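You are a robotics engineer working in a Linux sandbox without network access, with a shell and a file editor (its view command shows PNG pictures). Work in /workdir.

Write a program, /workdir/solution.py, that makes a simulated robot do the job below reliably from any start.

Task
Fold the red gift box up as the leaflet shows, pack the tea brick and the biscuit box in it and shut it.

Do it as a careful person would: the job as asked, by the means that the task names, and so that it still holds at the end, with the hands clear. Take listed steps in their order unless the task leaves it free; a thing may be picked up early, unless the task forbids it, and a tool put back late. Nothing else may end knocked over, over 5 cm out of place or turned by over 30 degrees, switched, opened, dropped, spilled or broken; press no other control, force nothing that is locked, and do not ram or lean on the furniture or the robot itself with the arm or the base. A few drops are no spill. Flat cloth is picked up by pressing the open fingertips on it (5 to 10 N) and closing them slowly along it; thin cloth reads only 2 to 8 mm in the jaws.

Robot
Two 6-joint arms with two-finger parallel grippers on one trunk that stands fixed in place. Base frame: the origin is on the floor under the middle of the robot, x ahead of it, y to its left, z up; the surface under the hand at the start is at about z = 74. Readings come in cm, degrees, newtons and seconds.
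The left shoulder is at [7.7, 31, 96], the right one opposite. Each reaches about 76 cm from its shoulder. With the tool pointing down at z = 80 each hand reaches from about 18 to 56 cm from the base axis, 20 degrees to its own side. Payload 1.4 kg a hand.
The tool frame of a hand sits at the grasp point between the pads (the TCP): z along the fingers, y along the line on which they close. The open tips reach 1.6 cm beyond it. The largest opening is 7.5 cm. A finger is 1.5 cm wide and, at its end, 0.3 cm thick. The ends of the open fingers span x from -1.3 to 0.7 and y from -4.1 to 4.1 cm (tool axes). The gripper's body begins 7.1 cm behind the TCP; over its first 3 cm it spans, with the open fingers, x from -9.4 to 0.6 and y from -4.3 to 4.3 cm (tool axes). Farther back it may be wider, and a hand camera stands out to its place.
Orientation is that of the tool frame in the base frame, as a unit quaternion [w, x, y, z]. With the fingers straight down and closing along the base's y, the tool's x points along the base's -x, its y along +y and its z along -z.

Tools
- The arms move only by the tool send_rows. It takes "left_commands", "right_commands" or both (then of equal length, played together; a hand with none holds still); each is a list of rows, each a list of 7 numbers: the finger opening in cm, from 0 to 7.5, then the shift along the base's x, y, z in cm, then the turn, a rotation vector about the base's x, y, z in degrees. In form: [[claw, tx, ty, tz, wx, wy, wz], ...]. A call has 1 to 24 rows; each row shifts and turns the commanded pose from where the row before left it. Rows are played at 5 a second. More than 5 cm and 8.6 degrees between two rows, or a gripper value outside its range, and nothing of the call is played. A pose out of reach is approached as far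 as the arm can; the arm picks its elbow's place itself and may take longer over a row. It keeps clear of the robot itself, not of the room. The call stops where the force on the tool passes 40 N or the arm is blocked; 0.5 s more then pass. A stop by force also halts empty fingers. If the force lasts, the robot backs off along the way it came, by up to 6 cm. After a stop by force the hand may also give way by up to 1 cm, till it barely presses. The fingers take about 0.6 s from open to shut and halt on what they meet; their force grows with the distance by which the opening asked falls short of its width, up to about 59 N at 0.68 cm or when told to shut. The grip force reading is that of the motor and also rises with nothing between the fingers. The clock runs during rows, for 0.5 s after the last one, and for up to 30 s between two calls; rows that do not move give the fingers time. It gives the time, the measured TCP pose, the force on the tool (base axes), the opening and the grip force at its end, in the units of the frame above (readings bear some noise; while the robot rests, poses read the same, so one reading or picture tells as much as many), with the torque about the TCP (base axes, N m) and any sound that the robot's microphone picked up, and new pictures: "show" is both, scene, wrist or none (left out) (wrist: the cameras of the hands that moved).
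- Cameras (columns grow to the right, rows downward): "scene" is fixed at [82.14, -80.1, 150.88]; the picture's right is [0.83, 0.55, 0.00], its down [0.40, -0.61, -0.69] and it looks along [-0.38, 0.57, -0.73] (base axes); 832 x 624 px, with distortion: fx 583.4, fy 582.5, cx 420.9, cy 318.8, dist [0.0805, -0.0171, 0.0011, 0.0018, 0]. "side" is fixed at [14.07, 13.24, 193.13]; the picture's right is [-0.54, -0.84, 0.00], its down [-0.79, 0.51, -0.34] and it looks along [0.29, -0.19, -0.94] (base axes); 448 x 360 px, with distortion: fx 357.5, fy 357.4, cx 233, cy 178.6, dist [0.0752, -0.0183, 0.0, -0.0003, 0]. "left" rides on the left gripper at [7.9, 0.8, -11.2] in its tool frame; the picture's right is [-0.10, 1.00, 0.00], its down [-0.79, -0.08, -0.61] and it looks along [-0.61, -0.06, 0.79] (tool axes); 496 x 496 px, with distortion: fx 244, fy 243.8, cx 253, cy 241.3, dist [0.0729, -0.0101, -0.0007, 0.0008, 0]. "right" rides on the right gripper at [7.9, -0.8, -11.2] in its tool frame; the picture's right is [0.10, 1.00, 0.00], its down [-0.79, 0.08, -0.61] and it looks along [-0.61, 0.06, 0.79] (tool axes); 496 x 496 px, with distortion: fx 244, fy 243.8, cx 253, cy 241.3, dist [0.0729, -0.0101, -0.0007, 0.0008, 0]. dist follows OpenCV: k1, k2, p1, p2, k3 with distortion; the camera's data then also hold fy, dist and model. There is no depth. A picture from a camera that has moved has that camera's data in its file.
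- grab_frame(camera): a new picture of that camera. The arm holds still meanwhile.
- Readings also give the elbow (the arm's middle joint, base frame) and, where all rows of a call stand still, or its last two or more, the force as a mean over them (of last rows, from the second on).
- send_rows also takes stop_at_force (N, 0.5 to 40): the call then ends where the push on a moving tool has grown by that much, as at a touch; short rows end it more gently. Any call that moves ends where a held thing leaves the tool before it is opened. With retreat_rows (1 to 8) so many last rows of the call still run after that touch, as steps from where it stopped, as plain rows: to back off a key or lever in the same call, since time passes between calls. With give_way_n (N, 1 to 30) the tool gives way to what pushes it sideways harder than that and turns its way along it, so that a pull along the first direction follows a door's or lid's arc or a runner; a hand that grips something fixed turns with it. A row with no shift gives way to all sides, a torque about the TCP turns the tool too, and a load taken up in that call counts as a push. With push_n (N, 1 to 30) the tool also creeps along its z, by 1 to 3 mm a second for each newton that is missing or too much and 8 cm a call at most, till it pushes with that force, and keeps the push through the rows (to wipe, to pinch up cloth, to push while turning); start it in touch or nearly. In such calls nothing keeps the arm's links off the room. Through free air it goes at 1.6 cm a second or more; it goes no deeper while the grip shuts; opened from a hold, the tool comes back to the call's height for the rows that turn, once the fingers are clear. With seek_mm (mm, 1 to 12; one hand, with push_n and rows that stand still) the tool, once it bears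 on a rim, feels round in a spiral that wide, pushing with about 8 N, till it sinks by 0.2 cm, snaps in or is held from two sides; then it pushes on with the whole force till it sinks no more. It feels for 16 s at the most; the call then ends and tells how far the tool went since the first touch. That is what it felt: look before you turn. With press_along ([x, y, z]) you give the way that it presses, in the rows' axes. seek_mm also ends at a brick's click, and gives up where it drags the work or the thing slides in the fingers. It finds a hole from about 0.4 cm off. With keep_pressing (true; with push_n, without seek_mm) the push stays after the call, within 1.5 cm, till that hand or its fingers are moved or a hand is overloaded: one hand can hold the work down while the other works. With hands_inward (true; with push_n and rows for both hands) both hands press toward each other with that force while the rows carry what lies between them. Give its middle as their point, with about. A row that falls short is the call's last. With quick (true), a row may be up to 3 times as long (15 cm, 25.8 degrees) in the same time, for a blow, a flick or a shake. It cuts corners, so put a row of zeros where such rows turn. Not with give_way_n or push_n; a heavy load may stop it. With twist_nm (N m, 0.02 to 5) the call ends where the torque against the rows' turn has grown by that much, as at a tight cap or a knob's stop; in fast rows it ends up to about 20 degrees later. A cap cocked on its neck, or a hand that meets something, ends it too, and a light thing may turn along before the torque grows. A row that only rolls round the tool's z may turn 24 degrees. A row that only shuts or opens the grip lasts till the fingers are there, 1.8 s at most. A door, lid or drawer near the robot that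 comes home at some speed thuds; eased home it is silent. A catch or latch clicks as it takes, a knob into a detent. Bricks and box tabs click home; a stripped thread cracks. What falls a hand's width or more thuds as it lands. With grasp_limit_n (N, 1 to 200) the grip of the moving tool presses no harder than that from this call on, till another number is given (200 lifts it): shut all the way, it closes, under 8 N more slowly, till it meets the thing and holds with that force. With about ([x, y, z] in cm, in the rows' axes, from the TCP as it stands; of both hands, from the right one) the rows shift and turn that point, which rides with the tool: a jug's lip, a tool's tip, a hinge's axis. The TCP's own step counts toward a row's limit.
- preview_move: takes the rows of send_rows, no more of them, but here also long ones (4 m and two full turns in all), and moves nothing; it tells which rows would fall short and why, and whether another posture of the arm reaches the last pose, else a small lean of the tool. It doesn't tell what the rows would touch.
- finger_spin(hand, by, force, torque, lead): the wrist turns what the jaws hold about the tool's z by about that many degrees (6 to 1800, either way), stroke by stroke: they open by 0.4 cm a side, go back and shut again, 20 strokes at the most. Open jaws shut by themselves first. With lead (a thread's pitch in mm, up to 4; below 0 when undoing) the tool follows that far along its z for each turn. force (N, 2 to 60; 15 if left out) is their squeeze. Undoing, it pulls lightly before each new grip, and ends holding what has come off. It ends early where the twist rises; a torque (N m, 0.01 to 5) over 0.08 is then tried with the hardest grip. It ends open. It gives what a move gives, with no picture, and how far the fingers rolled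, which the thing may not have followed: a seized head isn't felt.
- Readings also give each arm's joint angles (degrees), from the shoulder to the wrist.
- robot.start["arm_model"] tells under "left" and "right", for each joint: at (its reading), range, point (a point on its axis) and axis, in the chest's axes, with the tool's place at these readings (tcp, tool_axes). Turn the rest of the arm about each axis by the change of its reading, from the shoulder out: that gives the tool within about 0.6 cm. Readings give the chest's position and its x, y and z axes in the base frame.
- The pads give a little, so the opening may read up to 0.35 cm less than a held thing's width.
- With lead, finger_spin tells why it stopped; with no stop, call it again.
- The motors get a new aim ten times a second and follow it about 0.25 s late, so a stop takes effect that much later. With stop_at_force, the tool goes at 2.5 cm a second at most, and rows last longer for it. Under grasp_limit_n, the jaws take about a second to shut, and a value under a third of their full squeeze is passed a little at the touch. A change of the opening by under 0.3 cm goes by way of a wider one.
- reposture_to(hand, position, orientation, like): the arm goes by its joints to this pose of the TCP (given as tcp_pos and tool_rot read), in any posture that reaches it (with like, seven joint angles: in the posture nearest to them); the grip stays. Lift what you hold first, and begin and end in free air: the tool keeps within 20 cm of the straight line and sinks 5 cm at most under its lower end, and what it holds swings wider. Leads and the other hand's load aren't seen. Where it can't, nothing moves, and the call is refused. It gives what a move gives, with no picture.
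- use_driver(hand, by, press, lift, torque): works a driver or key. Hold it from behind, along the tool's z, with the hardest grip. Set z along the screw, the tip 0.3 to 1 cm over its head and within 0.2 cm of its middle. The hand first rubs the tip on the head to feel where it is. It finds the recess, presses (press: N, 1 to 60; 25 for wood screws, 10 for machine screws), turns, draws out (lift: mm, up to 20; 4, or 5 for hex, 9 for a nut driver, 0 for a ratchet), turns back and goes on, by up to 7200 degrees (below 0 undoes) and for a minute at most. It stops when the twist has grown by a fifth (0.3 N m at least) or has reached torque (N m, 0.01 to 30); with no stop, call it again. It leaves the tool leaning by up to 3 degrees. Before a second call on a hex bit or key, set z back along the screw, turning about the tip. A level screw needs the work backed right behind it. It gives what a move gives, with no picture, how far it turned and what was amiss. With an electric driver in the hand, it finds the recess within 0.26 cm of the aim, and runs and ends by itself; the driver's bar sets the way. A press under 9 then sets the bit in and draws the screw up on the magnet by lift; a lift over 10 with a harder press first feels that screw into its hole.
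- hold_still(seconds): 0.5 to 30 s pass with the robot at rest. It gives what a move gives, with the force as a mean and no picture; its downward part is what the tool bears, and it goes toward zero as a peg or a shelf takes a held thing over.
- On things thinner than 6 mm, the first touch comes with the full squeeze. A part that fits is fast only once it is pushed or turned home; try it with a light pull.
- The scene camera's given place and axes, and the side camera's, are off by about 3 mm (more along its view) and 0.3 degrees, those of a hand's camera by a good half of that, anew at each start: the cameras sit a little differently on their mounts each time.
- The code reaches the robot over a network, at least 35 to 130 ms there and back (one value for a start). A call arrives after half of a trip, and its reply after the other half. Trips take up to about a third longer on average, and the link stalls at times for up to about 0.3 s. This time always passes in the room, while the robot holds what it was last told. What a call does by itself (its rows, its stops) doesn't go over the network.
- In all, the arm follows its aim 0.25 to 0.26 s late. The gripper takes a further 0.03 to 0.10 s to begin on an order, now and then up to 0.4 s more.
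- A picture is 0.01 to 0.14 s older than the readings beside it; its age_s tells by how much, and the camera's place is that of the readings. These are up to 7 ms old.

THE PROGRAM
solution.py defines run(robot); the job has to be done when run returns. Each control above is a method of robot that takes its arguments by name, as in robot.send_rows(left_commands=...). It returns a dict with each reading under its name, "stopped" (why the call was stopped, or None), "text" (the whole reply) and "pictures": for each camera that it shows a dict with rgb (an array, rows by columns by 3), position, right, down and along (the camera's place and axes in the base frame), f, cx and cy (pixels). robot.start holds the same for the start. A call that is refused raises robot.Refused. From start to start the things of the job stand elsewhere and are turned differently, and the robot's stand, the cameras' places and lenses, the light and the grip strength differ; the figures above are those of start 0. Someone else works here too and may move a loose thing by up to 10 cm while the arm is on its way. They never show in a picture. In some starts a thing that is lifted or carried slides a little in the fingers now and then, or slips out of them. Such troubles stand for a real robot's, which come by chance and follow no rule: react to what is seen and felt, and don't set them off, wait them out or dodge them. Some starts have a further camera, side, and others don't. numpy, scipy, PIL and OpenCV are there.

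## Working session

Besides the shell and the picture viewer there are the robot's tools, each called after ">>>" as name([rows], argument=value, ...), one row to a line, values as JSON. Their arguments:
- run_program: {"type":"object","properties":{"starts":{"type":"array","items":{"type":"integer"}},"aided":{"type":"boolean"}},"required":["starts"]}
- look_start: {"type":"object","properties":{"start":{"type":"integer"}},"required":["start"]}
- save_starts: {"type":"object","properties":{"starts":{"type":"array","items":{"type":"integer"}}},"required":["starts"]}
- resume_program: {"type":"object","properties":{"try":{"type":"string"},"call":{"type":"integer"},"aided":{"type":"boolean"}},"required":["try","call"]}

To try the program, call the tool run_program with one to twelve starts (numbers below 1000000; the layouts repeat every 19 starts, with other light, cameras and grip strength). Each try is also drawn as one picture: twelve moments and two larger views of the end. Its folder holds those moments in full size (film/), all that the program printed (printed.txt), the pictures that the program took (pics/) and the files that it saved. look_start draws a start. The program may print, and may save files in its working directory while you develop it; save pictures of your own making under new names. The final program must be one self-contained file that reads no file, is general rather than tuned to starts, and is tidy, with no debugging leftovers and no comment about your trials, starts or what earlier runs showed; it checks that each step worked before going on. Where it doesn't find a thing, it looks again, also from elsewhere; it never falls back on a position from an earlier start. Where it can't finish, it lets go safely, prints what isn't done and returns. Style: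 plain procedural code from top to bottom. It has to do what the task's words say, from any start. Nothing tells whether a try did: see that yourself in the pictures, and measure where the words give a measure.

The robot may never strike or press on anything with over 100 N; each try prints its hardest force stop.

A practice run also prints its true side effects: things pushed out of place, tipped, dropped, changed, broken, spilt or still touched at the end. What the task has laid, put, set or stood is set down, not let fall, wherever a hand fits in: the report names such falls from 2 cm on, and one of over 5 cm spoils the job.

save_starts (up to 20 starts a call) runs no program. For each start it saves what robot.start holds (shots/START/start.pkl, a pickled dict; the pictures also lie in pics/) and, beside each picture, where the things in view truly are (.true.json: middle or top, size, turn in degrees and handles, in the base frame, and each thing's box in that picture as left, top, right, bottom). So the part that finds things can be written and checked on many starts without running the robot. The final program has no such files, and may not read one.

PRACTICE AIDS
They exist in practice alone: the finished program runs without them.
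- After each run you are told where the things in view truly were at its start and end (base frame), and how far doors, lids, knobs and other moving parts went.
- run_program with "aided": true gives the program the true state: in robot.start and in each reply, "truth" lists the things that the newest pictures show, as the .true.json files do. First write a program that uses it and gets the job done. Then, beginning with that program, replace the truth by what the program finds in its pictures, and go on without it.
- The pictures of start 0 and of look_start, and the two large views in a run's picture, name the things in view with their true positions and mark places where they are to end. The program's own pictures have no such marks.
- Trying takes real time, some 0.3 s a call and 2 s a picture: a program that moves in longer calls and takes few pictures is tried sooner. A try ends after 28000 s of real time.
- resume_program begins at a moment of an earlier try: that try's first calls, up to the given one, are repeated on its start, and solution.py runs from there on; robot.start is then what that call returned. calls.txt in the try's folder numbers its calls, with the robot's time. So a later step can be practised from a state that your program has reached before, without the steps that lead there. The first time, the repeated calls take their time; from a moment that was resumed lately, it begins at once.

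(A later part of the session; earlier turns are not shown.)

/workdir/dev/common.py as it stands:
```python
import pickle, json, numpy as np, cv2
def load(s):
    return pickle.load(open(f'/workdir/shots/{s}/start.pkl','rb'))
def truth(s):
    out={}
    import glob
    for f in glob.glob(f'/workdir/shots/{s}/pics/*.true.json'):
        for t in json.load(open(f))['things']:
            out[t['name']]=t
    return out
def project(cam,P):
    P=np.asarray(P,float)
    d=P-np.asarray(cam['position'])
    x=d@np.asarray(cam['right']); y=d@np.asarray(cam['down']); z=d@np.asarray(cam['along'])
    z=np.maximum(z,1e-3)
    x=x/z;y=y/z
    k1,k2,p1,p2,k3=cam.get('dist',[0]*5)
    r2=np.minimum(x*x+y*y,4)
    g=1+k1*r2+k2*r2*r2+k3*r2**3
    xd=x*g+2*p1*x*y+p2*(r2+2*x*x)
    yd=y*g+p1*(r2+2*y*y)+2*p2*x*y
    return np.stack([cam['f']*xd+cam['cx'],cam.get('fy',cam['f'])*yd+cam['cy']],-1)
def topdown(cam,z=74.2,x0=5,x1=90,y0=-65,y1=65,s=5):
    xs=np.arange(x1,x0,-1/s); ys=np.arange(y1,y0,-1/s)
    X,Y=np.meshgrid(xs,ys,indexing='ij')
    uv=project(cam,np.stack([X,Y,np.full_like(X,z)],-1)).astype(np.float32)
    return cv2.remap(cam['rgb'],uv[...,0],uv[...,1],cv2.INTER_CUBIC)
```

View /workdir/dev/m.png

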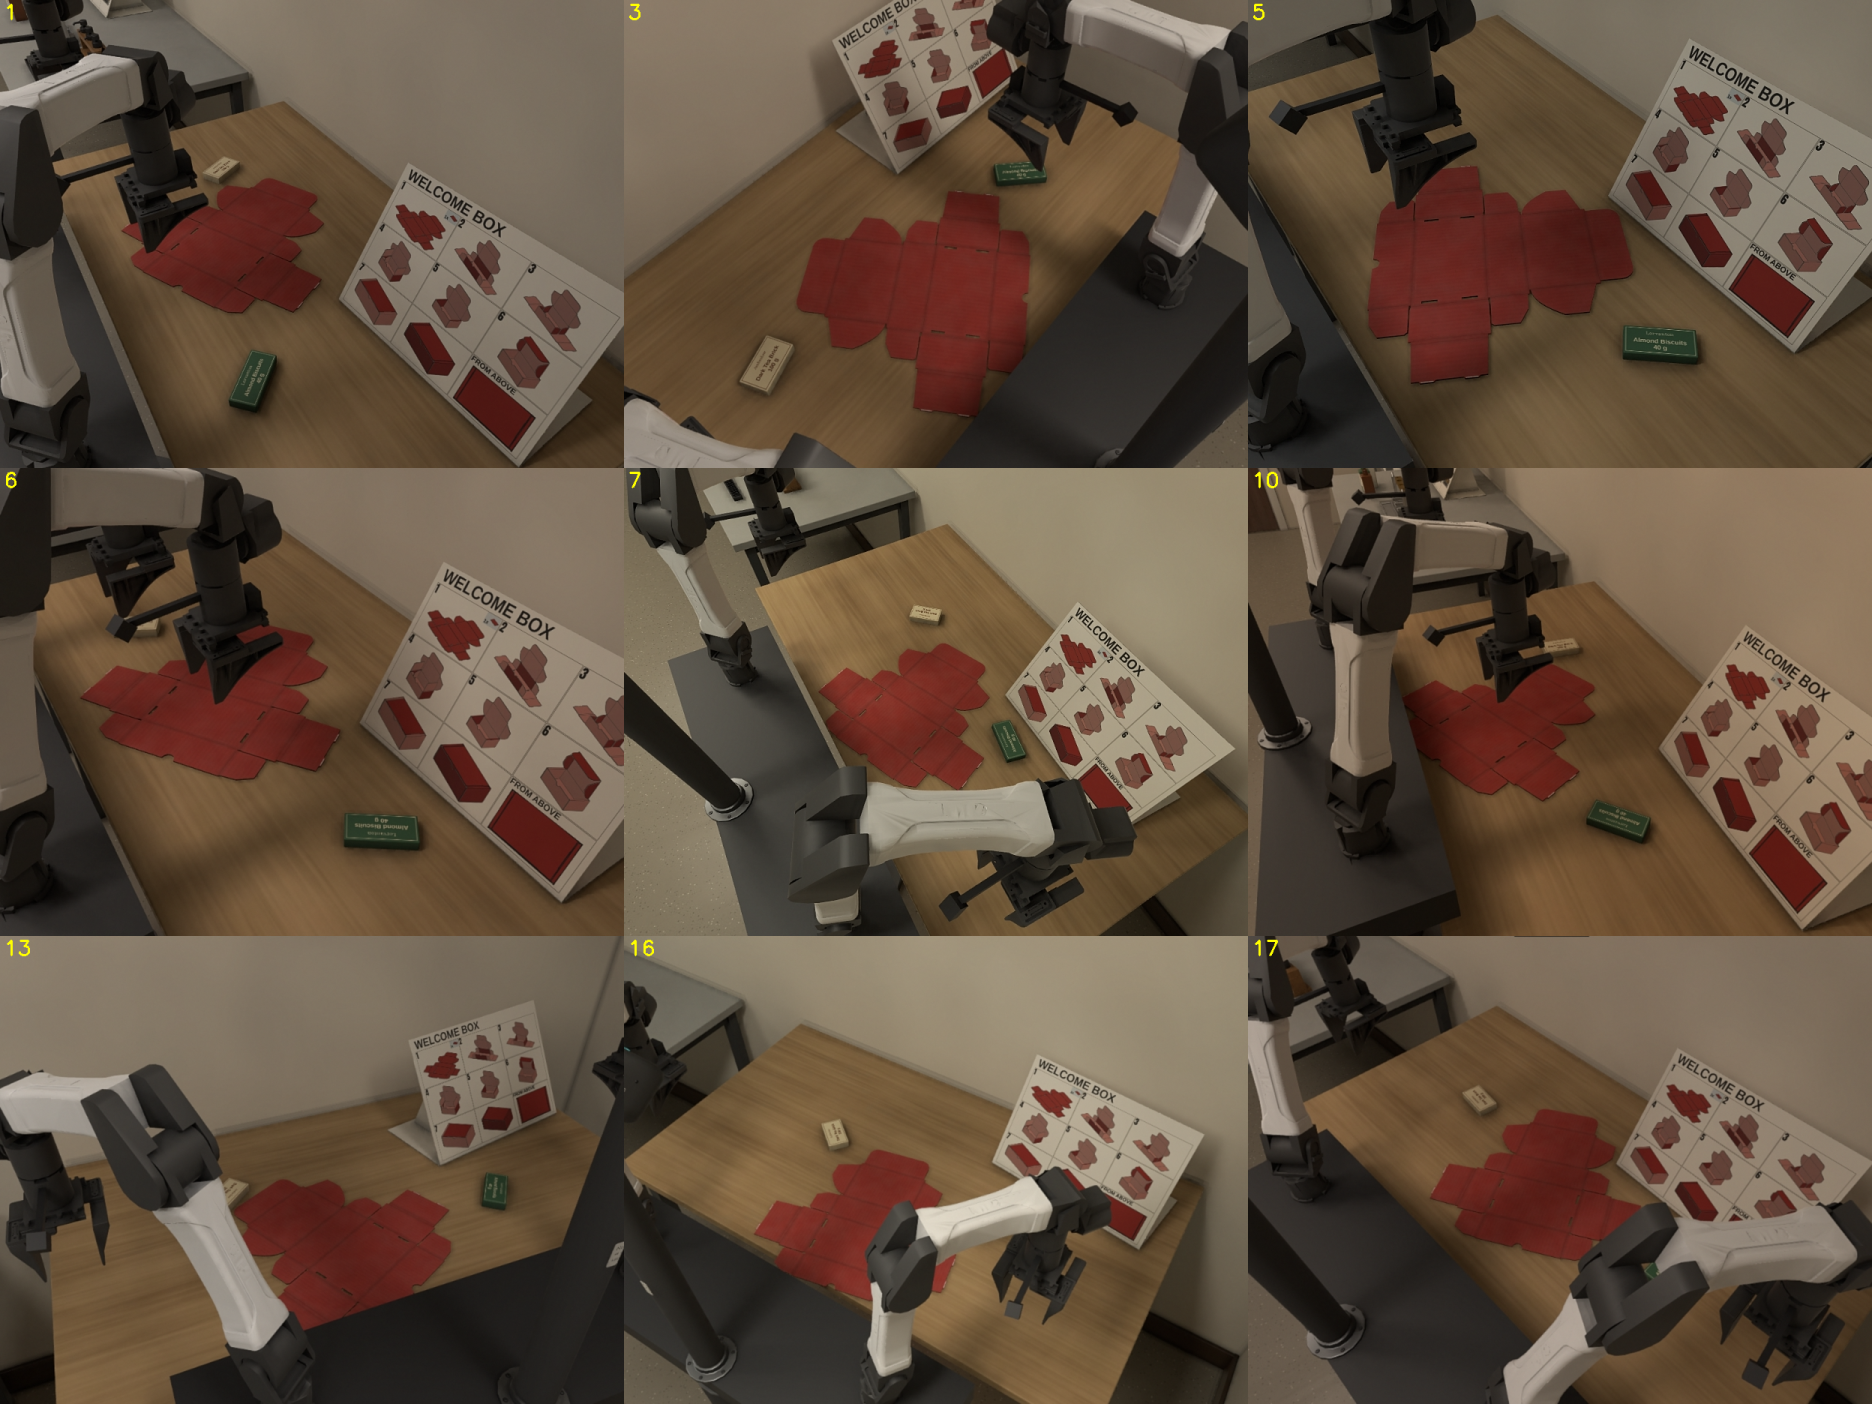

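```bash
cd /workdir; python3 - <<'EOF'
import sys; sys.path.insert(0,'dev')
from common import *
from collections import defaultdict
acc=defaultdict(list)
for s in range(19):
    t=truth(s); b=t['red gift box']
    c=np.array(b['centre']); a=np.radians(b['yaw']+90)
    R=np.array([[np.cos(a),np.sin(a),0],[-np.sin(a),np.cos(a),0],[0,0,1]])
    for n,v in t.items():
        if not n.startswith('red gift box '): continue
        for k in ('centre','pivot','top'):
            if k in v: acc[n,k].append(R@(np.array(v[k])-c))
        if 'handles' in v: acc[n,'handle'].append(R@(np.array(v['handles'][0])-c))
        if 'axis' in v: acc[n,'axis'].append(R@np.array(v['axis'])); acc[n,'so'].append(v['shut_open']+[v['now']])
for k in sorted(acc): print(k,len(acc[k]),np.round(np.mean(acc[k],0),2),np.round(np.std(acc[k],0),2))
# averaged rectified blank
S=25; tot=[]
for s in (0,2,3,11,12,14,15,18,9):
    t=truth(s); b=t['red gift box']; cam=load(s)['pictures']['scene']
    c=np.array(b['centre']); a=np.radians(b['yaw']+90)
    xs=np.arange(32,-14,-1/S); ys=np.arange(26,-26,-1/S)
    X,Y=np.meshgrid(xs,ys,indexing='ij')
    P=np.stack([c[0]+X*np.cos(a)-Y*np.sin(a),c[1]+X*np.sin(a)+Y*np.cos(a),np.full_like(X,74.2)],-1)
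    uv=project(cam,P).astype(np.float32)
    im=cv2.remap(cam['rgb'],uv[...,0],uv[...,1],cv2.INTER_CUBIC)
    tot.append(im)
    if s==3: cv2.imwrite('dev/b3.png',np.clip(im[...,::-1]*1.6,0,255).astype(np.uint8))
# leaflet
im=load(6)['pictures']['scene']['rgb']
src=np.float32([[444,563-468],[360,722-468],[562,902-468]])/0.75
im5=load(10)['pictures']['scene']['rgb']
cv2.imwrite('dev/l6.png',np.clip(cv2.resize(im[110:600,470:832],None,fx=3,fy=3,interpolation=cv2.INTER_CUBIC)[...,::-1]*1.6,0,255).astype(np.uint8))
EOF
```

```text
('red gift box back wall', 'axis') 11 [ 0. -1.  0.] [0.01 0.   0.  ]
('red gift box back wall', 'centre') 11 [9.18 0.   0.  ] [0.03 0.04 0.  ]
('red gift box back wall', 'pivot') 11 [5.92 0.01 0.  ] [0.02 0.04 0.  ]
('red gift box back wall', 'so') 11 [90.  0.  0.] [0. 0. 0.]
('red gift box front wall', 'axis') 11 [-0.  1.  0.] [0.01 0.   0.  ]
('red gift box front wall', 'centre') 11 [-9.11 -0.02  0.  ] [0.04 0.07 0.  ]
('red gift box front wall', 'pivot') 11 [-5.88 -0.01  0.  ] [0.04 0.06 0.  ]
('red gift box front wall', 'so') 11 [90.  0.  0.] [0. 0. 0.]
('red gift box inside', 'top') 19 [0.41 0.   0.2 ] [0.03 0.03 0.  ]
('red gift box left back ear', 'axis') 13 [1. 0. 0.] [0. 0. 0.]
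('red gift box left back ear', 'centre') 13 [ 9.02 12.13  0.  ] [0.06 0.04 0.  ]
('red gift box left back ear', 'handle') 13 [ 8.65 14.18  0.  ] [0.08 0.04 0.  ]
('red gift box left back ear', 'pivot') 13 [9.23 9.49 0.  ] [0.05 0.05 0.  ]
('red gift box left back ear', 'so') 13 [90.  0.  0.] [0. 0. 0.]
('red gift box left front ear', 'axis') 13 [1. 0. 0.] [0.   0.01 0.  ]
('red gift box left front ear', 'centre') 13 [-9.03 12.1   0.  ] [0.07 0.07 0.  ]
('red gift box left front ear', 'handle') 13 [-8.64 14.17  0.  ] [0.07 0.06 0.  ]
('red gift box left front ear', 'pivot') 13 [-9.23  9.47  0.  ] [0.05 0.08 0.  ]
('red gift box left front ear', 'so') 13 [90.  0.  0.] [0. 0. 0.]
('red gift box left inner wall', 'axis') 15 [1. 0. 0.] [0. 0. 0.]
('red gift box left inner wall', 'centre') 15 [-0.03 20.21  0.  ] [0.1  0.04 0.  ]
('red gift box left inner wall', 'handle') 15 [-1.000e-02  2.263e+01  0.000e+00] [0.1  0.03 0.  ]
('red gift box left inner wall', 'pivot') 15 [-1.000e-02  1.701e+01  0.000e+00] [0.09 0.04 0.  ]
('red gift box left inner wall', 'so') 15 [90.  0.  0.] [0. 0. 0.]
('red gift box left lid wing', 'axis') 5 [ 1. -0.  0.] [0. 0. 0.]
('red gift box left lid wing', 'centre') 5 [18.23 11.12  0.  ] [0.03 0.04 0.  ]
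('red gift box left lid wing', 'handle') 5 [19.4  13.45  0.  ] [0.02 0.04 0.  ]
('red gift box left lid wing', 'pivot') 5 [18.    8.71  0.  ] [0.03 0.05 0.  ]
('red gift box left lid wing', 'so') 5 [90.  0.  0.] [0. 0. 0.]
('red gift box left outer wall', 'axis') 16 [1. 0. 0.] [0.   0.01 0.  ]
('red gift box left outer wall', 'centre') 16 [-1.00e-02  1.31e+01  0.00e+00] [0.07 0.03 0.  ]
('red gift box left outer wall', 'pivot') 16 [-0.01  9.82  0.  ] [0.06 0.04 0.  ]
('red gift box left outer wall', 'so') 16 [90.  0.  0.] [0. 0. 0.]
('red gift box left wall top', 'axis') 13 [1. 0. 0.] [0. 0. 0.]
('red gift box left wall top', 'centre') 13 [-0.02 16.68  0.  ] [0.08 0.05 0.  ]
('red gift box left wall top', 'pivot') 13 [-0.   16.32  0.  ] [0.08 0.03 0.  ]
('red gift box left wall top', 'so') 13 [90.  0.  0.] [0. 0. 0.]
('red gift box lid', 'axis') 7 [ 0. -1.  0.] [0.01 0.   0.  ]
('red gift box lid', 'centre') 7 [1.816e+01 1.000e-02 0.000e+00] [0.04 0.1  0.  ]
('red gift box lid', 'pivot') 7 [12.41  0.02  0.  ] [0.03 0.05 0.  ]
('red gift box lid', 'so') 7 [90.  0.  0.] [0. 0. 0.]
('red gift box right back ear', 'axis') 11 [-1. -0.  0.] [0.   0.01 0.  ]
('red gift box right back ear', 'centre') 11 [  9.04 -12.12   0.  ] [0.07 0.04 0.  ]
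('red gift box right back ear', 'handle') 11 [  8.66 -14.16   0.  ] [0.09 0.04 0.  ]
('red gift box right back ear', 'pivot') 11 [ 9.25 -9.48  0.  ] [0.07 0.03 0.  ]
('red gift box right back ear', 'so') 11 [90.  0.  0.] [0. 0. 0.]
('red gift box right front ear', 'axis') 17 [-1. -0.  0.] [0.   0.01 0.  ]
('red gift box right front ear', 'centre') 17 [ -9.   -12.13   0.  ] [0.07 0.07 0.  ]
('red gift box right front ear', 'handle') 17 [ -8.61 -14.2    0.  ] [0.07 0.07 0.  ]
('red gift box right front ear', 'pivot') 17 [-9.2  -9.52  0.  ] [0.07 0.07 0.  ]
('red gift box right front ear', 'so') 17 [90.  0.  0.] [0. 0. 0.]
('red gift box right inner wall', 'axis') 17 [-1. -0.  0.] [0.   0.01 0.  ]
('red gift box right inner wall', 'centre') 17 [  0.04 -20.21   0.  ] [0.11 0.02 0.  ]
('red gift box right inner wall', 'handle') 17 [  0.04 -22.65   0.  ] [0.11 0.04 0.  ]
('red gift box right inner wall', 'pivot') 17 [  0.05 -17.01   0.  ] [0.1  0.03 0.  ]
('red gift box right inner wall', 'so') 17 [90.  0.  0.] [0. 0. 0.]
('red gift box right lid wing', 'axis') 8 [-1. -0.  0.] [0.   0.01 0.  ]
('red gift box right lid wing', 'centre') 8 [ 18.23 -11.09   0.  ] [0.05 0.09 0.  ]
('red gift box right lid wing', 'handle') 8 [ 19.41 -13.46   0.  ] [0.09 0.1  0.  ]
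('red gift box right lid wing', 'pivot') 8 [18.01 -8.66  0.  ] [0.07 0.07 0.  ]
('red gift box right lid wing', 'so') 8 [90.  0.  0.] [0. 0. 0.]
('red gift box right outer wall', 'axis') 15 [-1. -0.  0.] [0.   0.01 0.  ]
('red gift box right outer wall', 'centre') 15 [  0.02 -13.1    0.  ] [0.07 0.03 0.  ]
('red gift box right outer wall', 'pivot') 15 [ 0.02 -9.84  0.  ] [0.07 0.04 0.  ]
('red gift box right outer wall', 'so') 15 [90.  0.  0.] [0. 0. 0.]
('red gift box right wall top', 'axis') 17 [-1. -0.  0.] [0.   0.01 0.  ]
('red gift box right wall top', 'centre') 17 [  0.04 -16.69   0.  ] [0.09 0.03 0.  ]
('red gift box right wall top', 'pivot') 17 [  0.04 -16.32   0.  ] [0.08 0.03 0.  ]
('red gift box right wall top', 'so') 17 [90.  0.  0.] [0. 0. 0.]
('red gift box tuck flap', 'axis') 1 [ 0. -1.  0.] [0. 0. 0.]
('red gift box tuck flap', 'centre') 1 [26.74  0.03  0.  ] [0. 0. 0.]
('red gift box tuck flap', 'handle') 1 [28.88  0.09  0.  ] [0. 0. 0.]
('red gift box tuck flap', 'pivot') 1 [ 2.382e+01 -1.000e-02  0.000e+00] [0. 0. 0.]
('red gift box tuck flap', 'so') 1 [90.  0.  0.] [0. 0. 0.]
```

View /workdir/dev/b3.png

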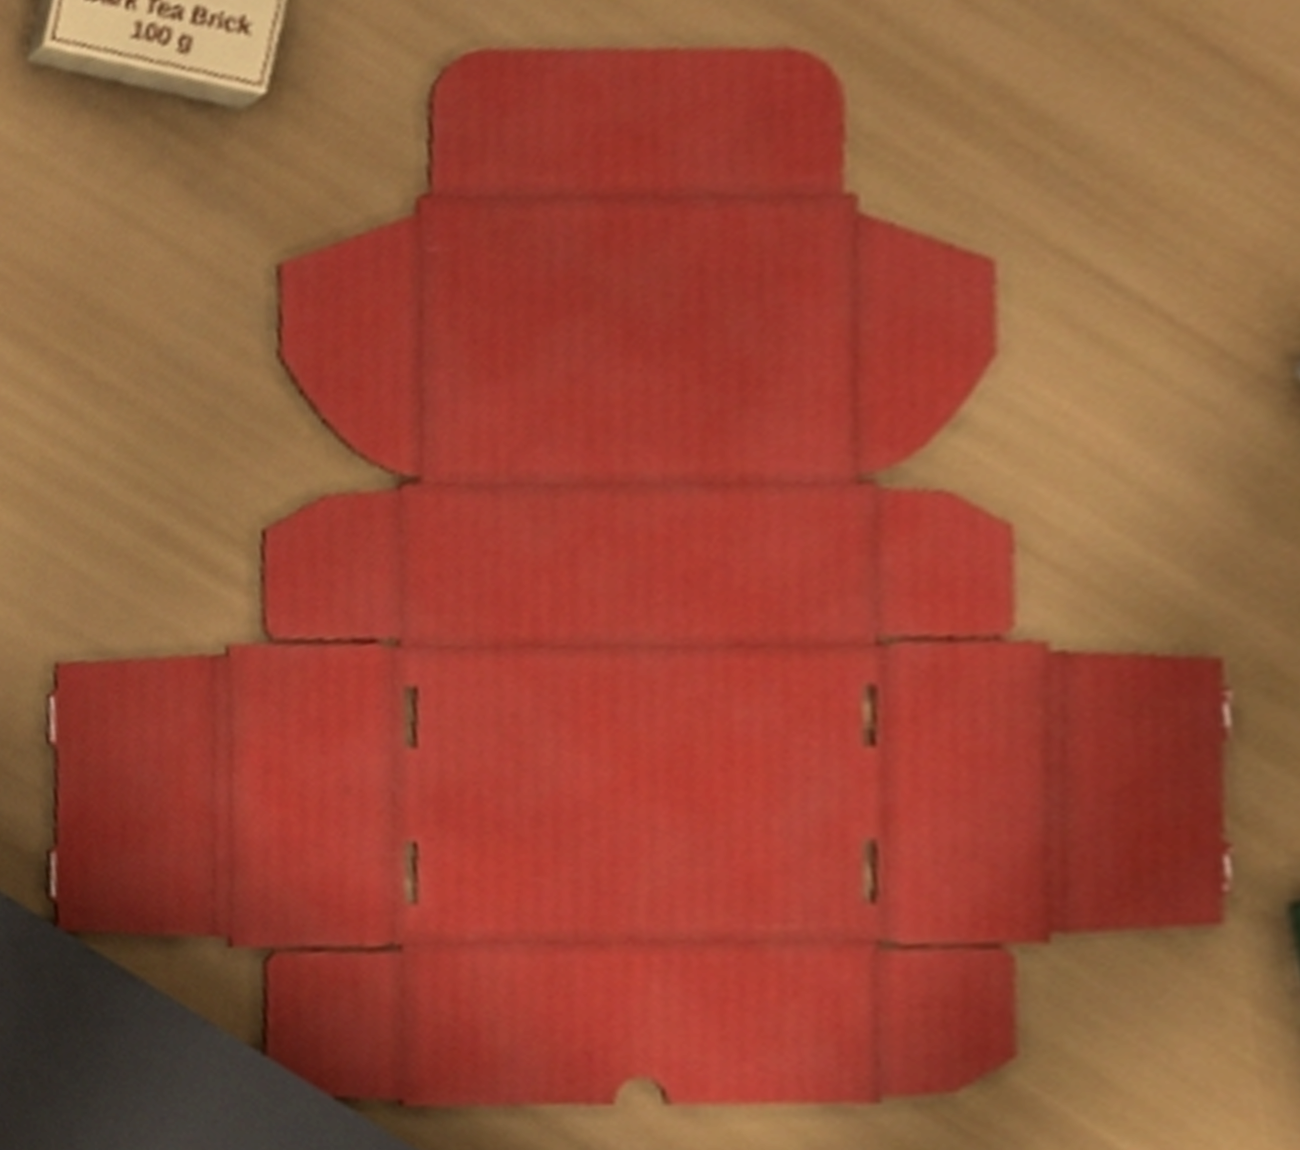

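View /workdir/dev/l6.png

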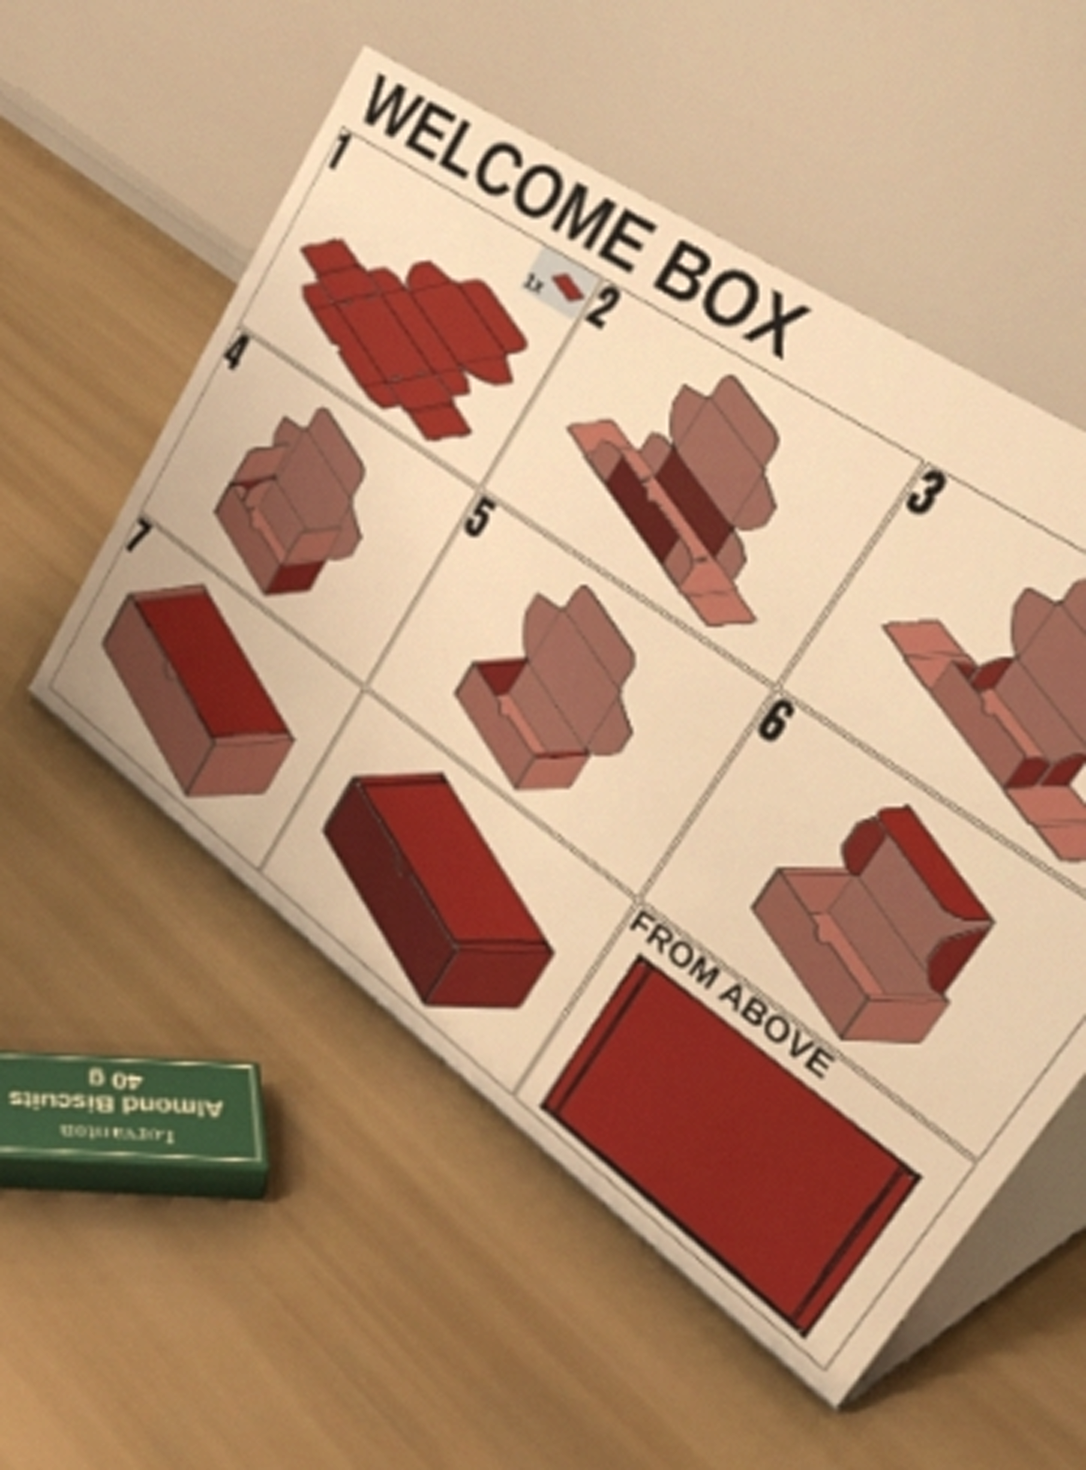

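```bash
cd /workdir
cat > solution.py <<'EOF'
import numpy as np, pickle
from scipy.spatial.transform import Rotation as Rot
LOG=[]
def run(robot):
    st=robot.start
    def pose(r,h):
        q=r[h+'_tool_rot']; return np.array(r[h+'_tcp_pos']), Rot.from_quat([q[1],q[2],q[3],q[0]])
    cmd={h:pose(st,h) for h in ('left','right')}
    def go(h,p,R,gap,show='none',**kw):
        p0,R0=cmd[h]; d=np.array(p)-p0; w=(R*R0.inv()).as_rotvec(degrees=True)
        n=int(max(1,np.ceil(np.linalg.norm(d)/3),np.ceil(np.linalg.norm(w)/7)))
        rows=[[gap,*map(float,d/n),*map(float,w/n)]]*n+[[gap,0,0,0,0,0,0]]*2
        r=robot.send_rows(**{h+'_commands':rows},show=show,**kw)
        cmd[h]=(np.array(p,float),R)
        q,Q=pose(r,h)
        print(h,'t',r['time_s'],'err',np.round(q-p,2),np.round((Q*R.inv()).as_rotvec(degrees=True),1),'F',r[h+'_ft_force'],r['stopped'],r[h+'_joint angles'])
        LOG.append((h,np.array(p),R.as_matrix(),r))
        return r
    D=Rot.from_matrix(np.diag([-1.,1,-1]))
    def O(yaw=0,pitch=0,roll=0): return Rot.from_euler('ZYX',[yaw,pitch,roll],degrees=True)*D
    r=go('right',[38,-5,92],O(0),7.5,'both'); print(r['text']); print(r.keys())
    go('right',[38,-5,92],O(0),7.5)
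    go('right',[38,-5,85],O(0),0,'both')
    go('right',[38,-5,85],O(60),0,'wrist')
    go('right',[38,-5,85],O(120),0,'both')
    go('right',[30,-5,85],O(60,-30),0,'wrist')
    go('right',[44,-5,85],O(60,30),0,'both')
    go('right',[40,-10,80],O(90,0),0,'wrist')
    go('right',[40,-10,73.5],O(90,0),0,'both',stop_at_force=8)
    r=robot.hold_still(seconds=1); print(r['text'])
    r=robot.send_rows(right_commands=[[0,0,0,0,0,0,0]]*3); print(r['text'])
    r=robot.send_rows(right_commands=[[0,0,0,2,0,0,0]]*3+[[0,0,0,0,0,0,0]]*2); print(r['text'])
    print(robot.preview_move(right_commands=[[0,40,0,0,0,0,0]]))
    pickle.dump(LOG,open('log.pkl','wb'))
EOF
```

```text
(no output)
```

>>> run_program(starts=[18], aided=true)

```text
start 18: the program ran to its end; ended at 25 s after 13 calls; force stops 0; side effects: none; picture: runs/002_start18/film.png
truly, at the start (base frame, cm): red gift box middle [39.9, -1.8, 74.1], turned -92.0 degrees; tea brick middle [61.8, 20.9, 75.0], turned 143.0 degrees; red gift box inside top [40.3, -1.8, 74.3], turned -92.0 degrees; biscuit box middle [39.8, -35.1, 74.9], turned -59.0 degrees; red gift box right wall top middle [39.5, -18.5, 74.1], turned to 0.0 degrees (shut 90.0, open 0.0); red gift box right outer wall middle [39.6, -14.9, 74.1], turned to -0.0 degrees (shut 90.0, open 0.0); red gift box right inner wall middle [39.4, -22.0, 74.1], turned to 0.0 degrees (shut 90.0, open 0.0); red gift box right front ear middle [30.6, -13.7, 74.1], turned to -0.0 degrees (shut 90.0, open 0.0); red gift box right back ear middle [48.6, -14.2, 74.1], turned to 0.0 degrees (shut 90.0, open 0.0); red gift box front wall middle [30.8, -1.6, 74.1], turned to 0.0 degrees (shut 90.0, open 0.0); red gift box back wall middle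 [49.1, -2.1, 74.1], turned to -0.0 degrees (shut 90.0, open 0.0); red gift box right lid wing middle [57.8, -13.4, 74.1], turned to 0.0 degrees (shut 90.0, open 0.0); red gift box lid middle [58.1, -2.3, 74.1], turned to -0.0 degrees (shut 90.0, open 0.0); red gift box left front ear middle [31.3, 10.5, 74.1], turned to -0.0 degrees (shut 90.0, open 0.0); red gift box left outer wall middle [40.3, 11.3, 74.1], turned to -0.0 degrees (shut 90.0, open 0.0); red gift box left back ear middle [49.3, 10.1, 74.1], turned to 0.0 degrees (shut 90.0, open 0.0)
truly, at the end (base frame, cm): red gift box middle [39.9, -1.8, 74.2], turned -92.0 degrees; tea brick middle [61.8, 20.9, 75.0], turned 143.0 degrees; red gift box inside top [40.3, -1.8, 74.3], turned -92.0 degrees; biscuit box middle [39.8, -35.1, 74.9], turned -59.0 degrees; red gift box right outer wall middle [39.6, -14.9, 74.2], turned to 0.0 degrees (shut 90.0, open 0.0); red gift box right front ear middle [30.6, -13.7, 74.2], turned to 0.0 degrees (shut 90.0, open 0.0); red gift box right wall top middle [39.5, -18.5, 74.2], turned to -0.0 degrees (shut 90.0, open 0.0); red gift box front wall middle [30.8, -1.6, 74.2], turned to 0.0 degrees (shut 90.0, open 0.0); red gift box right inner wall middle [39.4, -22.0, 74.2], turned to -0.0 degrees (shut 90.0, open 0.0); red gift box right back ear middle [48.6, -14.2, 74.2], turned to 0.0 degrees (shut 90.0, open 0.0); red gift box back wall middle [49.1, -2.1, 74.2], turned to -0.0 degrees (shut 90.0, open 0.0); red gift box right lid wing middle [57.8, -13.4, 74.1], turned to 0.0 degrees (shut 90.0, open 0.0); red gift box left front ear middle [31.3, 10.5, 74.2], turned to -0.0 degrees (shut 90.0, open 0.0); red gift box left outer wall middle [40.3, 11.3, 74.2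], turned to -0.0 degrees (shut 90.0, open 0.0); red gift box lid middle [58.1, -2.3, 74.1], turned to 0.0 degrees (shut 90.0, open 0.0); red gift box left back ear middle [49.3, 10.0, 74.2], turned to -0.0 degrees (shut 90.0, open 0.0)
truly, parts that move: red gift box right wall top turns from 90 (shut) to 0 (open) degrees: 0 at the start, 0 to 0 on the way, -0 at the end; red gift box right outer wall turns from 90 (shut) to 0 (open) degrees: -0 at the start, -0 to -0 on the way, 0 at the end; red gift box right inner wall turns from 90 (shut) to 0 (open) degrees: 0 at the start, 0 to 0 on the way, -0 at the end; red gift box right front ear turns from 90 (shut) to 0 (open) degrees: -0 at the start, -0 to -0 on the way, 0 at the end; red gift box right back ear turns from 90 (shut) to 0 (open) degrees: 0 at the start, 0 to 0 on the way, 0 at the end; red gift box front wall turns from 90 (shut) to 0 (open) degrees: 0 at the start, 0 to 0 on the way, 0 at the end; red gift box back wall turns from 90 (shut) to 0 (open) degrees: -0 at the start, -0 to -0 on the way, -0 at the end; red gift box right lid wing turns from 90 (shut) to 0 (open) degrees: 0 at the start, 0 to 0 on the way, 0 at the end
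9], 'size': [10.5, 4.8, 1.9], 'yaw': -59.0, 'tilt': 0, 'foot_top_z': [74.0, 75.9]}, {'name': 'red gift box right outer wall', 'centre': [39.6, -14.9, 74.2], 'moves': 'turns', 'axis': [-1.0, 0.03, 0.0], 'pivot': [39.7, -11.7, 74.2], 'now': 0.0, 'shut_open': [90.0, 0.0]}, {'name': 'red gift box right front ear', 'centre': [30.6, -13.7, 74.2], 'handles': [[30.9, -15.8, 74.2]], 'moves': 'turns', 'axis': [-1.0, 0.03, 0.0], 'pivot': [30.5, -11.1, 74.2], 'now': 0.0, 'shut_open': [90.0, 0.0]}, {'name': 'red gift box right wall top', 'centre': [39.5, -18.5, 74.2], 'moves': 'turns', 'axis': [-1.0, 0.03, 0.0], 'pivot': [39.5, -18.1, 74.2], 'now': -0.0, 'shut_open': [90.0, 0.0]}, {'name': 'red gift box front wall', 'centre': [30.8, -1.6, 74.2], 'moves': 'turns', 'axis': [0.03, 1.0, 0.0], 'pivot': [34.1, -1.7, 74.1], 'now': 0.0, 'shut_open': [90.0, 0.0]}, {'name': 'red gift box right inner wall', 'centre': [39.4, -22.0, 74.2], 'handles': [[39.3, -24.5, 74.2]], 'moves': 'turns', 'axis': [-1.0, 0.03, 0.0], 'pivot': [39.5, -18.8, 74.2], 'now': -0.0, 'shut_open': [90.0, 0.0]}, {'name': 'red gift box right back ear', 'centre': [48.6, -14.2, 74.2], 'handles': [[48.2, -16.2, 74.2]], 'moves': 'turns', 'axis': [-1.0, 0.03, 0.0], 'pivot': [48.9, -11.6, 74.2], 'now': 0.0, 'shut_open': [90.0, 0.0]}, {'name': 'red gift box back wall', 'centre': [49.1, -2.1, 74.2], 'moves': 'turns', 'axis': [-0.03, -1.0, 0.0], 'pivot': [45.8, -2.0, 74.2], 'now': -0.0, 'shut_open': [90.0, 0.0]}, {'name': 'red gift box right lid wing', 'centre': [57.8, -13.4, 74.1], 'handles': [[59.0, -15.8, 74.2]], 'moves': 'turns', 'axis': [-1.0, 0.03, 0.0], 'pivot': [57.7, -11.0, 74.1], 'now': 0.0, 'shut_open': [90.0, 0.0]}, {'name': 'red gift box left front ear', 'centre': [31.3, 10.5, 74.2], 'handles': [[31.7, 12.6, 74.2]], 'moves':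 'turns', 'axis': [1.0, -0.03, 0.0], 'pivot': [31.0, 7.9, 74.2], 'now': -0.0, 'shut_open': [90.0, 0.0]}, {'name': 'red gift box left outer wall', 'centre': [40.3, 11.3, 74.2], 'moves': 'turns', 'axis': [1.0, -0.03, 0.0], 'pivot': [40.2, 8.0, 74.2], 'now': -0.0, 'shut_open': [90.0, 0.0]}, {'name': 'red gift box lid', 'centre': [58.1, -2.3, 74.1], 'moves': 'turns', 'axis': [-0.03, -1.0, 0.0], 'pivot': [52.3, -2.2, 74.1], 'now': 0.0, 'shut_open': [90.0, 0.0]}, {'name': 'red gift box left back ear', 'centre': [49.3, 10.0, 74.2], 'handles': [[49.0, 12.1, 74.2]], 'moves': 'turns', 'axis': [1.0, -0.03, 0.0], 'pivot': [49.4, 7.4, 74.2], 'now': -0.0, 'shut_open': [90.0, 0.0]}], 'pictures': {}}
```

```bash
cd /workdir; ls -R runs/002_start18; cut -c1-300 runs/002_start18/printed.txt; cat runs/002_start18/calls.txt | cut -c1-200
```

```text
runs/002_start18:
calls.txt
film
film.png
log.pkl
pics
printed.txt
solution.py

runs/002_start18/film:
00_0s.png
01_2s.png
02_2s.png
03_5s.png
04_5s.png
05_10s.png
06_10s.png
07_15s.png
08_15s.png
09_21s.png
10_21s.png
11_25s.png

runs/002_start18/pics:
000_left.json
000_left.png
000_right.json
000_right.png
000_scene.json
000_scene.png
000_side.json
000_side.png
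001_right.json
001_right.png
001_scene.json
001_scene.png
003_right.json
003_right.png
003_scene.json
003_scene.png
004_right.json
004_right.png
005_right.json
005_right.png
005_scene.json
005_scene.png
006_right.json
006_right.png
007_right.json
007_right.png
007_scene.json
007_scene.png
008_right.json
008_right.png
009_right.json
009_right.png
009_scene.json
009_scene.png
right t 1.8 err [ 0.02 -0.08  0.12] [ 0.6 -0.5  0.1] F [-2.4, -1.9, -0.9] None [34.3, 39.0, 0.0, 65.5, 74.8, 89.7, 34.2]
time_s: 1.8
left_tcp_pos: [27.76, 44.73, 100.96]
left_tool_rot: [-0.003, -0.002, 1.0, 0.007]
left_ft_force: [0.8, 0.3, -0.4]
left_mean force: [-0.04, 0.11, -0.22]
left_torque: [0.02, 0.0, -0.02]
left_finger_gap: 7.51
left_grip_force: 0.0
left_joint angles: [-28.9, 6.3, 0.0, 91.3, 82.4, 90.9, -28.7]
left_elbow: [10.39, 32.51, 121.99]
right_tcp_pos: [38.02, -5.08, 92.12]
right_tool_rot: [0.004, -0.001, 1.0, 0.005]
right_ft_force: [-2.4, -1.9, -0.9]
right_mean force: [-3.75, -2.78, -1.13]
right_torque: [0.05, -0.04, 0.02]
right_finger_gap: 7.5
right_grip_force: 0.1
right_joint angles: [34.3, 39.0, 0.0, 65.5, 74.8, 89.7, 34.2]
right_elbow: [21.36, -19.41, 116.66]
right joints allow a turn about the tool's z of: [80.0, -160.0]
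chest position: [0.0, -0.01, 95.99]
chest axes: [[1.0, 0.0, 0.0], [0.0, 1.0, 0.0], [0.0, 0.0, 1.0]]
dict_keys(['stopped', 'text', 'time_s', 'left_tcp_pos', 'left_tool_rot', 'left_ft_force', 'left_mean force', 'left_torque', 'left_finger_gap', 'left_grip_force', 'left_joint angles', 'left_elbow', 'right_tcp_pos', 'right_tool_rot', 'right_ft_force', 'right_mean force', 'right_torque', 'right_finger_
right t 3.1 err [ 0.03 -0.07  0.12] [ 0.6 -0.5  0.1] F [-3.0, -1.6, -1.5] None [34.3, 39.0, 0.0, 65.5, 74.8, 89.7, 34.2]
right t 4.7 err [0.33 0.18 0.69] [ 0.6 -0.6  0.1] F [-0.2, -0.3, 0.7] None [34.4, 42.0, 0.0, 75.2, 62.0, 89.8, 34.2]
right t 7.5 err [ 0.01 -0.03 -0.11] [-0.2  0.4 -0.4] F [0.4, -0.4, 1.0] None [40.0, 44.2, 0.0, 73.5, 62.8, 89.9, -19.5]
right t 10.3 err [ 0.   -0.11 -0.39] [-0.4  0.5 -0.4] F [1.2, 2.4, 0.3] None [43.9, 37.1, 0.0, 86.3, 57.3, 90.0, -75.7]
right t 13.3 err [ 0.1  -0.03 -0.21] [-0.4  0.6  0.2] F [1.9, 2.1, -0.8] None [43.9, 9.0, 0.0, 128.8, 13.8, 81.9, -14.1]
right t 15.3 err [-2.78  1.51 -0.58] [ 18.8 -12.6   0.3] F [-7.3, -6.1, -1.9] None [40.4, 63.2, 0.0, 41.0, 82.2, 93.9, -19.3]
right t 17.7 err [-4.1   0.05 -0.2 ] [16.8  0.6 -0.2] F [1.3, 2.5, -0.9] None [32.9, 28.0, 0.0, 112.3, 30.8, 75.7, -55.7]
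right t 20.7 err [-3.74  0.02  2.93] [17.6 -0.7 -0.2] F [-0.3, -0.9, 0.7] stopped in row 3 (right hand): the force on the tool changed by as much as was asked; the commanded pose now lies on the row's line, as far along as the tool got [32.5, 32.4, 0.0, 115.1, 22.3, 75.6, -56.0]
time_s: 22.3
left_tcp_pos: [27.76, 44.73, 100.96]
left_tool_rot: [-0.003, -0.002, 1.0, 0.007]
left_ft_force: [0.0, 0.3, 0.5]
left_mean force: [-0.01, -0.09, 0.04]
left_torque: [0.0, -0.01, 0.01]
left_finger_gap: 7.51
left_grip_force: 0.1
left_joint angles: [-28.9, 6.3, 0.0, 91.3, 82.4, 90.9, -28.7]
left_elbow: [10.39, 32.51, 121.99]
right_tcp_pos: [36.26, -9.96, 76.44]
right_tool_rot: [0.113, -0.697, 0.7, 0.104]
right_ft_force: [0.5, 1.2, 2.2]
right_mean force: [0.75, 0.73, 1.72]
right_torque: [-0.05, 0.01, -0.04]
right_finger_gap: 0.01
right_grip_force: 41.7
right_joint angles: [32.6, 32.3, 0.0, 115.1, 22.3, 75.6, -55.9]
right_elbow: [19.75, -21.26, 118.4]
chest position: [0.0, -0.01, 95.99]
chest axes: [[1.0, 0.0, 0.0], [0.0, 1.0, 0.0], [0.0, 0.0, 1.0]]
time_s: 23.5
left_tcp_pos: [27.76, 44.73, 100.96]
left_tool_rot: [-0.003, -0.002, 1.0, 0.007]
left_ft_force: [-1.0, -0.9, -0.7]
left_mean force: [0.36, -0.16, 0.1]
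left_torque: [0.01, 0.02, 0.01]
left_finger_gap: 7.51
left_grip_force: 0.2
left_joint angles: [-28.9, 6.3, 0.0, 91.3, 82.4, 90.9, -28.7]
left_elbow: [10.39, 32.51, 121.99]
right_tcp_pos: [36.26, -9.96, 76.44]
right_tool_rot: [0.113, -0.697, 0.7, 0.104]
right_ft_force: [0.6, 1.0, 2.0]
right_mean force: [1.22, 0.89, 1.41]
right_torque: [-0.05, -0.04, 0.0]
right_finger_gap: 0.01
right_grip_force: 41.1
right_joint angles: [32.6, 32.3, 0.0, 115.1, 22.3, 75.6, -55.9]
right_elbow: [19.75, -21.26, 118.4]
right joints allow a turn about the tool's z of: [180.0, -60.0]
chest position: [0.0, -0.01, 95.99]
chest axes: [[1.0, 0.0, 0.0], [0.0, 1.0, 0.0], [0.0, 0.0, 1.0]]
time_s: 25.1
left_tcp_pos: [27.76, 44.73, 100.96]
left_tool_rot: [-0.003, -0.002, 1.0, 0.007]
left_ft_force: [0.8, -0.5, 0.5]
left_mean force: [-0.19, -0.06, -0.24]
left_torque: [-0.02, -0.02, 0.0]
left_finger_gap: 7.51
left_grip_force: 0.0
left_joint angles: [-28.9, 6.3, 0.0, 91.3, 82.4, 90.9, -28.7]
left_elbow: [10.39, 32.51, 121.99]
right_tcp_pos: [35.65, -10.38, 81.58]
right_tool_rot: [0.101, -0.697, 0.701, 0.107]
right_ft_force: [-0.8, 0.1, -0.4]
right_mean force: [-0.58, 0.3, -1.94]
right_torque: [0.01, -0.01, -0.04]
right_finger_gap: 0.01
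right_grip_force: 42.2
right_joint angles: [32.5, 24.9, 0.0, 112.3, 33.9, 75.6, -56.0]
right_elbow: [16.94, -23.33, 120.28]
right joints allow a turn about the tool's z of: [180.0, -60.0]
chest position: [0.0, -0.01, 95.99]
chest axes: [[1.0, 0.0, 0.0], [0.0, 1.0, 0.0], [0.0, 0.0, 1.0]]
{'stopped': None, 'text': "right hand would fall short: row 1 (row 1: the arm can't take that pose from this posture; short by 20.1 cm and 0.0 degrees; no clear posture reaches the last pose from here)", 'right hand would fall short': "row 1 (row 1: the arm can't take that pose from this posture; sh
1 1.8 s send_rows
2 3.1 s send_rows
3 4.7 s send_rows
4 7.5 s send_rows
5 10.3 s send_rows
6 13.3 s send_rows
7 15.3 s send_rows
8 17.7 s send_rows
9 20.7 s send_rows
10 22.3 s hold_still
11 23.5 s send_rows
12 25.1 s send_rows
13 25.1 s preview_move
```

View /workdir/runs/002_start18/film.png

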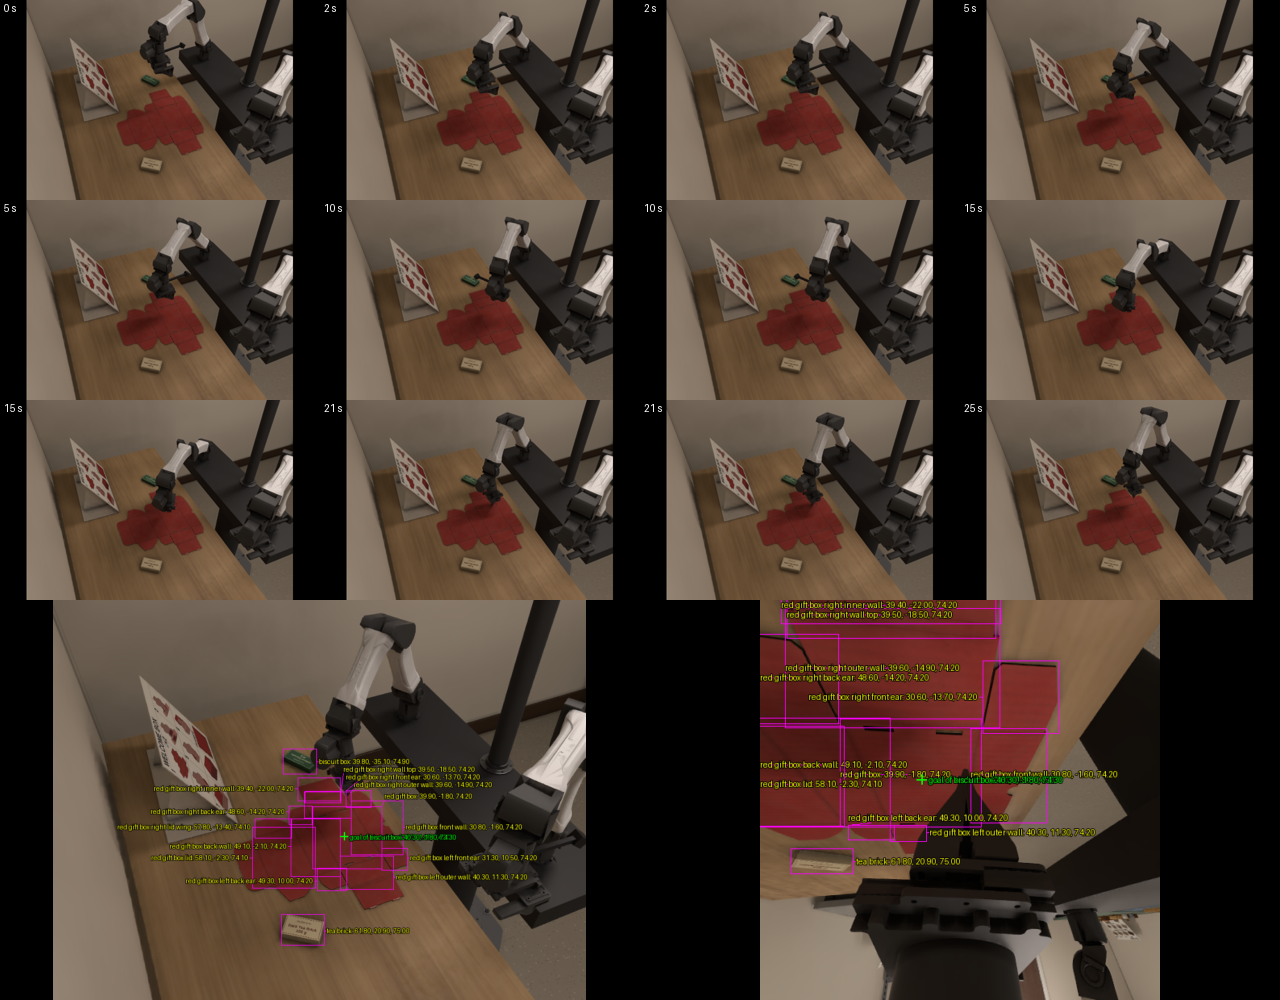

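```bash
cd /workdir; cat >> dev/common.py <<'EOF'
def loadpic(path):
    cam=json.load(open(path+'.json'))
    cam={k:(np.array(v) if isinstance(v,list) else v) for k,v in cam.items()}
    cam['rgb']=cv2.imread(path+'.png')[...,::-1].copy()
    return cam
def montage(ims,cols,path,scale=1.0,gain=1.0):
    h=max(i.shape[0] for i in ims); w=max(i.shape[1] for i in ims)
    ims=[cv2.copyMakeBorder(i,0,h-i.shape[0],0,w-i.shape[1],0) for i in ims]
    while len(ims)%cols: ims.append(ims[0]*0)
    M=np.vstack([np.hstack(ims[i:i+cols]) for i in range(0,len(ims),cols)])
    if scale!=1: M=cv2.resize(M,None,fx=scale,fy=scale,interpolation=cv2.INTER_AREA if scale<1 else cv2.INTER_CUBIC)
    cv2.imwrite(path,np.clip(M[...,::-1]*float(gain),0,255).astype(np.uint8))
EOF
python3 - <<'EOF'
import sys; sys.path.insert(0,'dev')
from common import *
ims=[]
out=np.array([(-12.35,0),(-12.35,9.5),(-12.2,12.5),(-10.6,15),(-6.2,15),(-6.2,9.8),(-5.95,9.8),(-5.95,16.3),(-5.5,16.3),(-5.3,23.3),(5.3,23.3),(5.5,16.3),(5.95,16.3),(5.95,9.8),(6.2,9.8),(6.2,15),(10.6,15),(12.2,12.5),(12.41,9.5),(12.5,8.7),(17.6,14.3),(21.2,14.3),(23.2,8.7),(23.82,8.7),(23.82,8.2),(29.8,8.2),(29.8,0)])
out=np.vstack([out,out[::-1]*[1,-1]])
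a=np.radians(-2)
P=np.c_[39.9+out[:,0]*np.cos(a)-out[:,1]*np.sin(a),-1.8+out[:,0]*np.sin(a)+out[:,1]*np.cos(a),np.full(len(out),74.3)]
P=np.vstack([np.linspace(P[i],P[i+1],8) for i in range(len(P)-1)])
for n in (1,3,4,5,6,9):
    c=loadpic(f'runs/002_start18/pics/00{n}_right')
    im=c['rgb'].copy()
    ok=(P-c['position'])@c['along']>2
    for u in project(c,P[ok]): cv2.circle(im,(int(u[0]),int(u[1])),1,(0,255,255),-1)
    ims.append(im)
montage(ims,3,'dev/m.png',gain=1.3)
EOF
```

```text
(no output)
```

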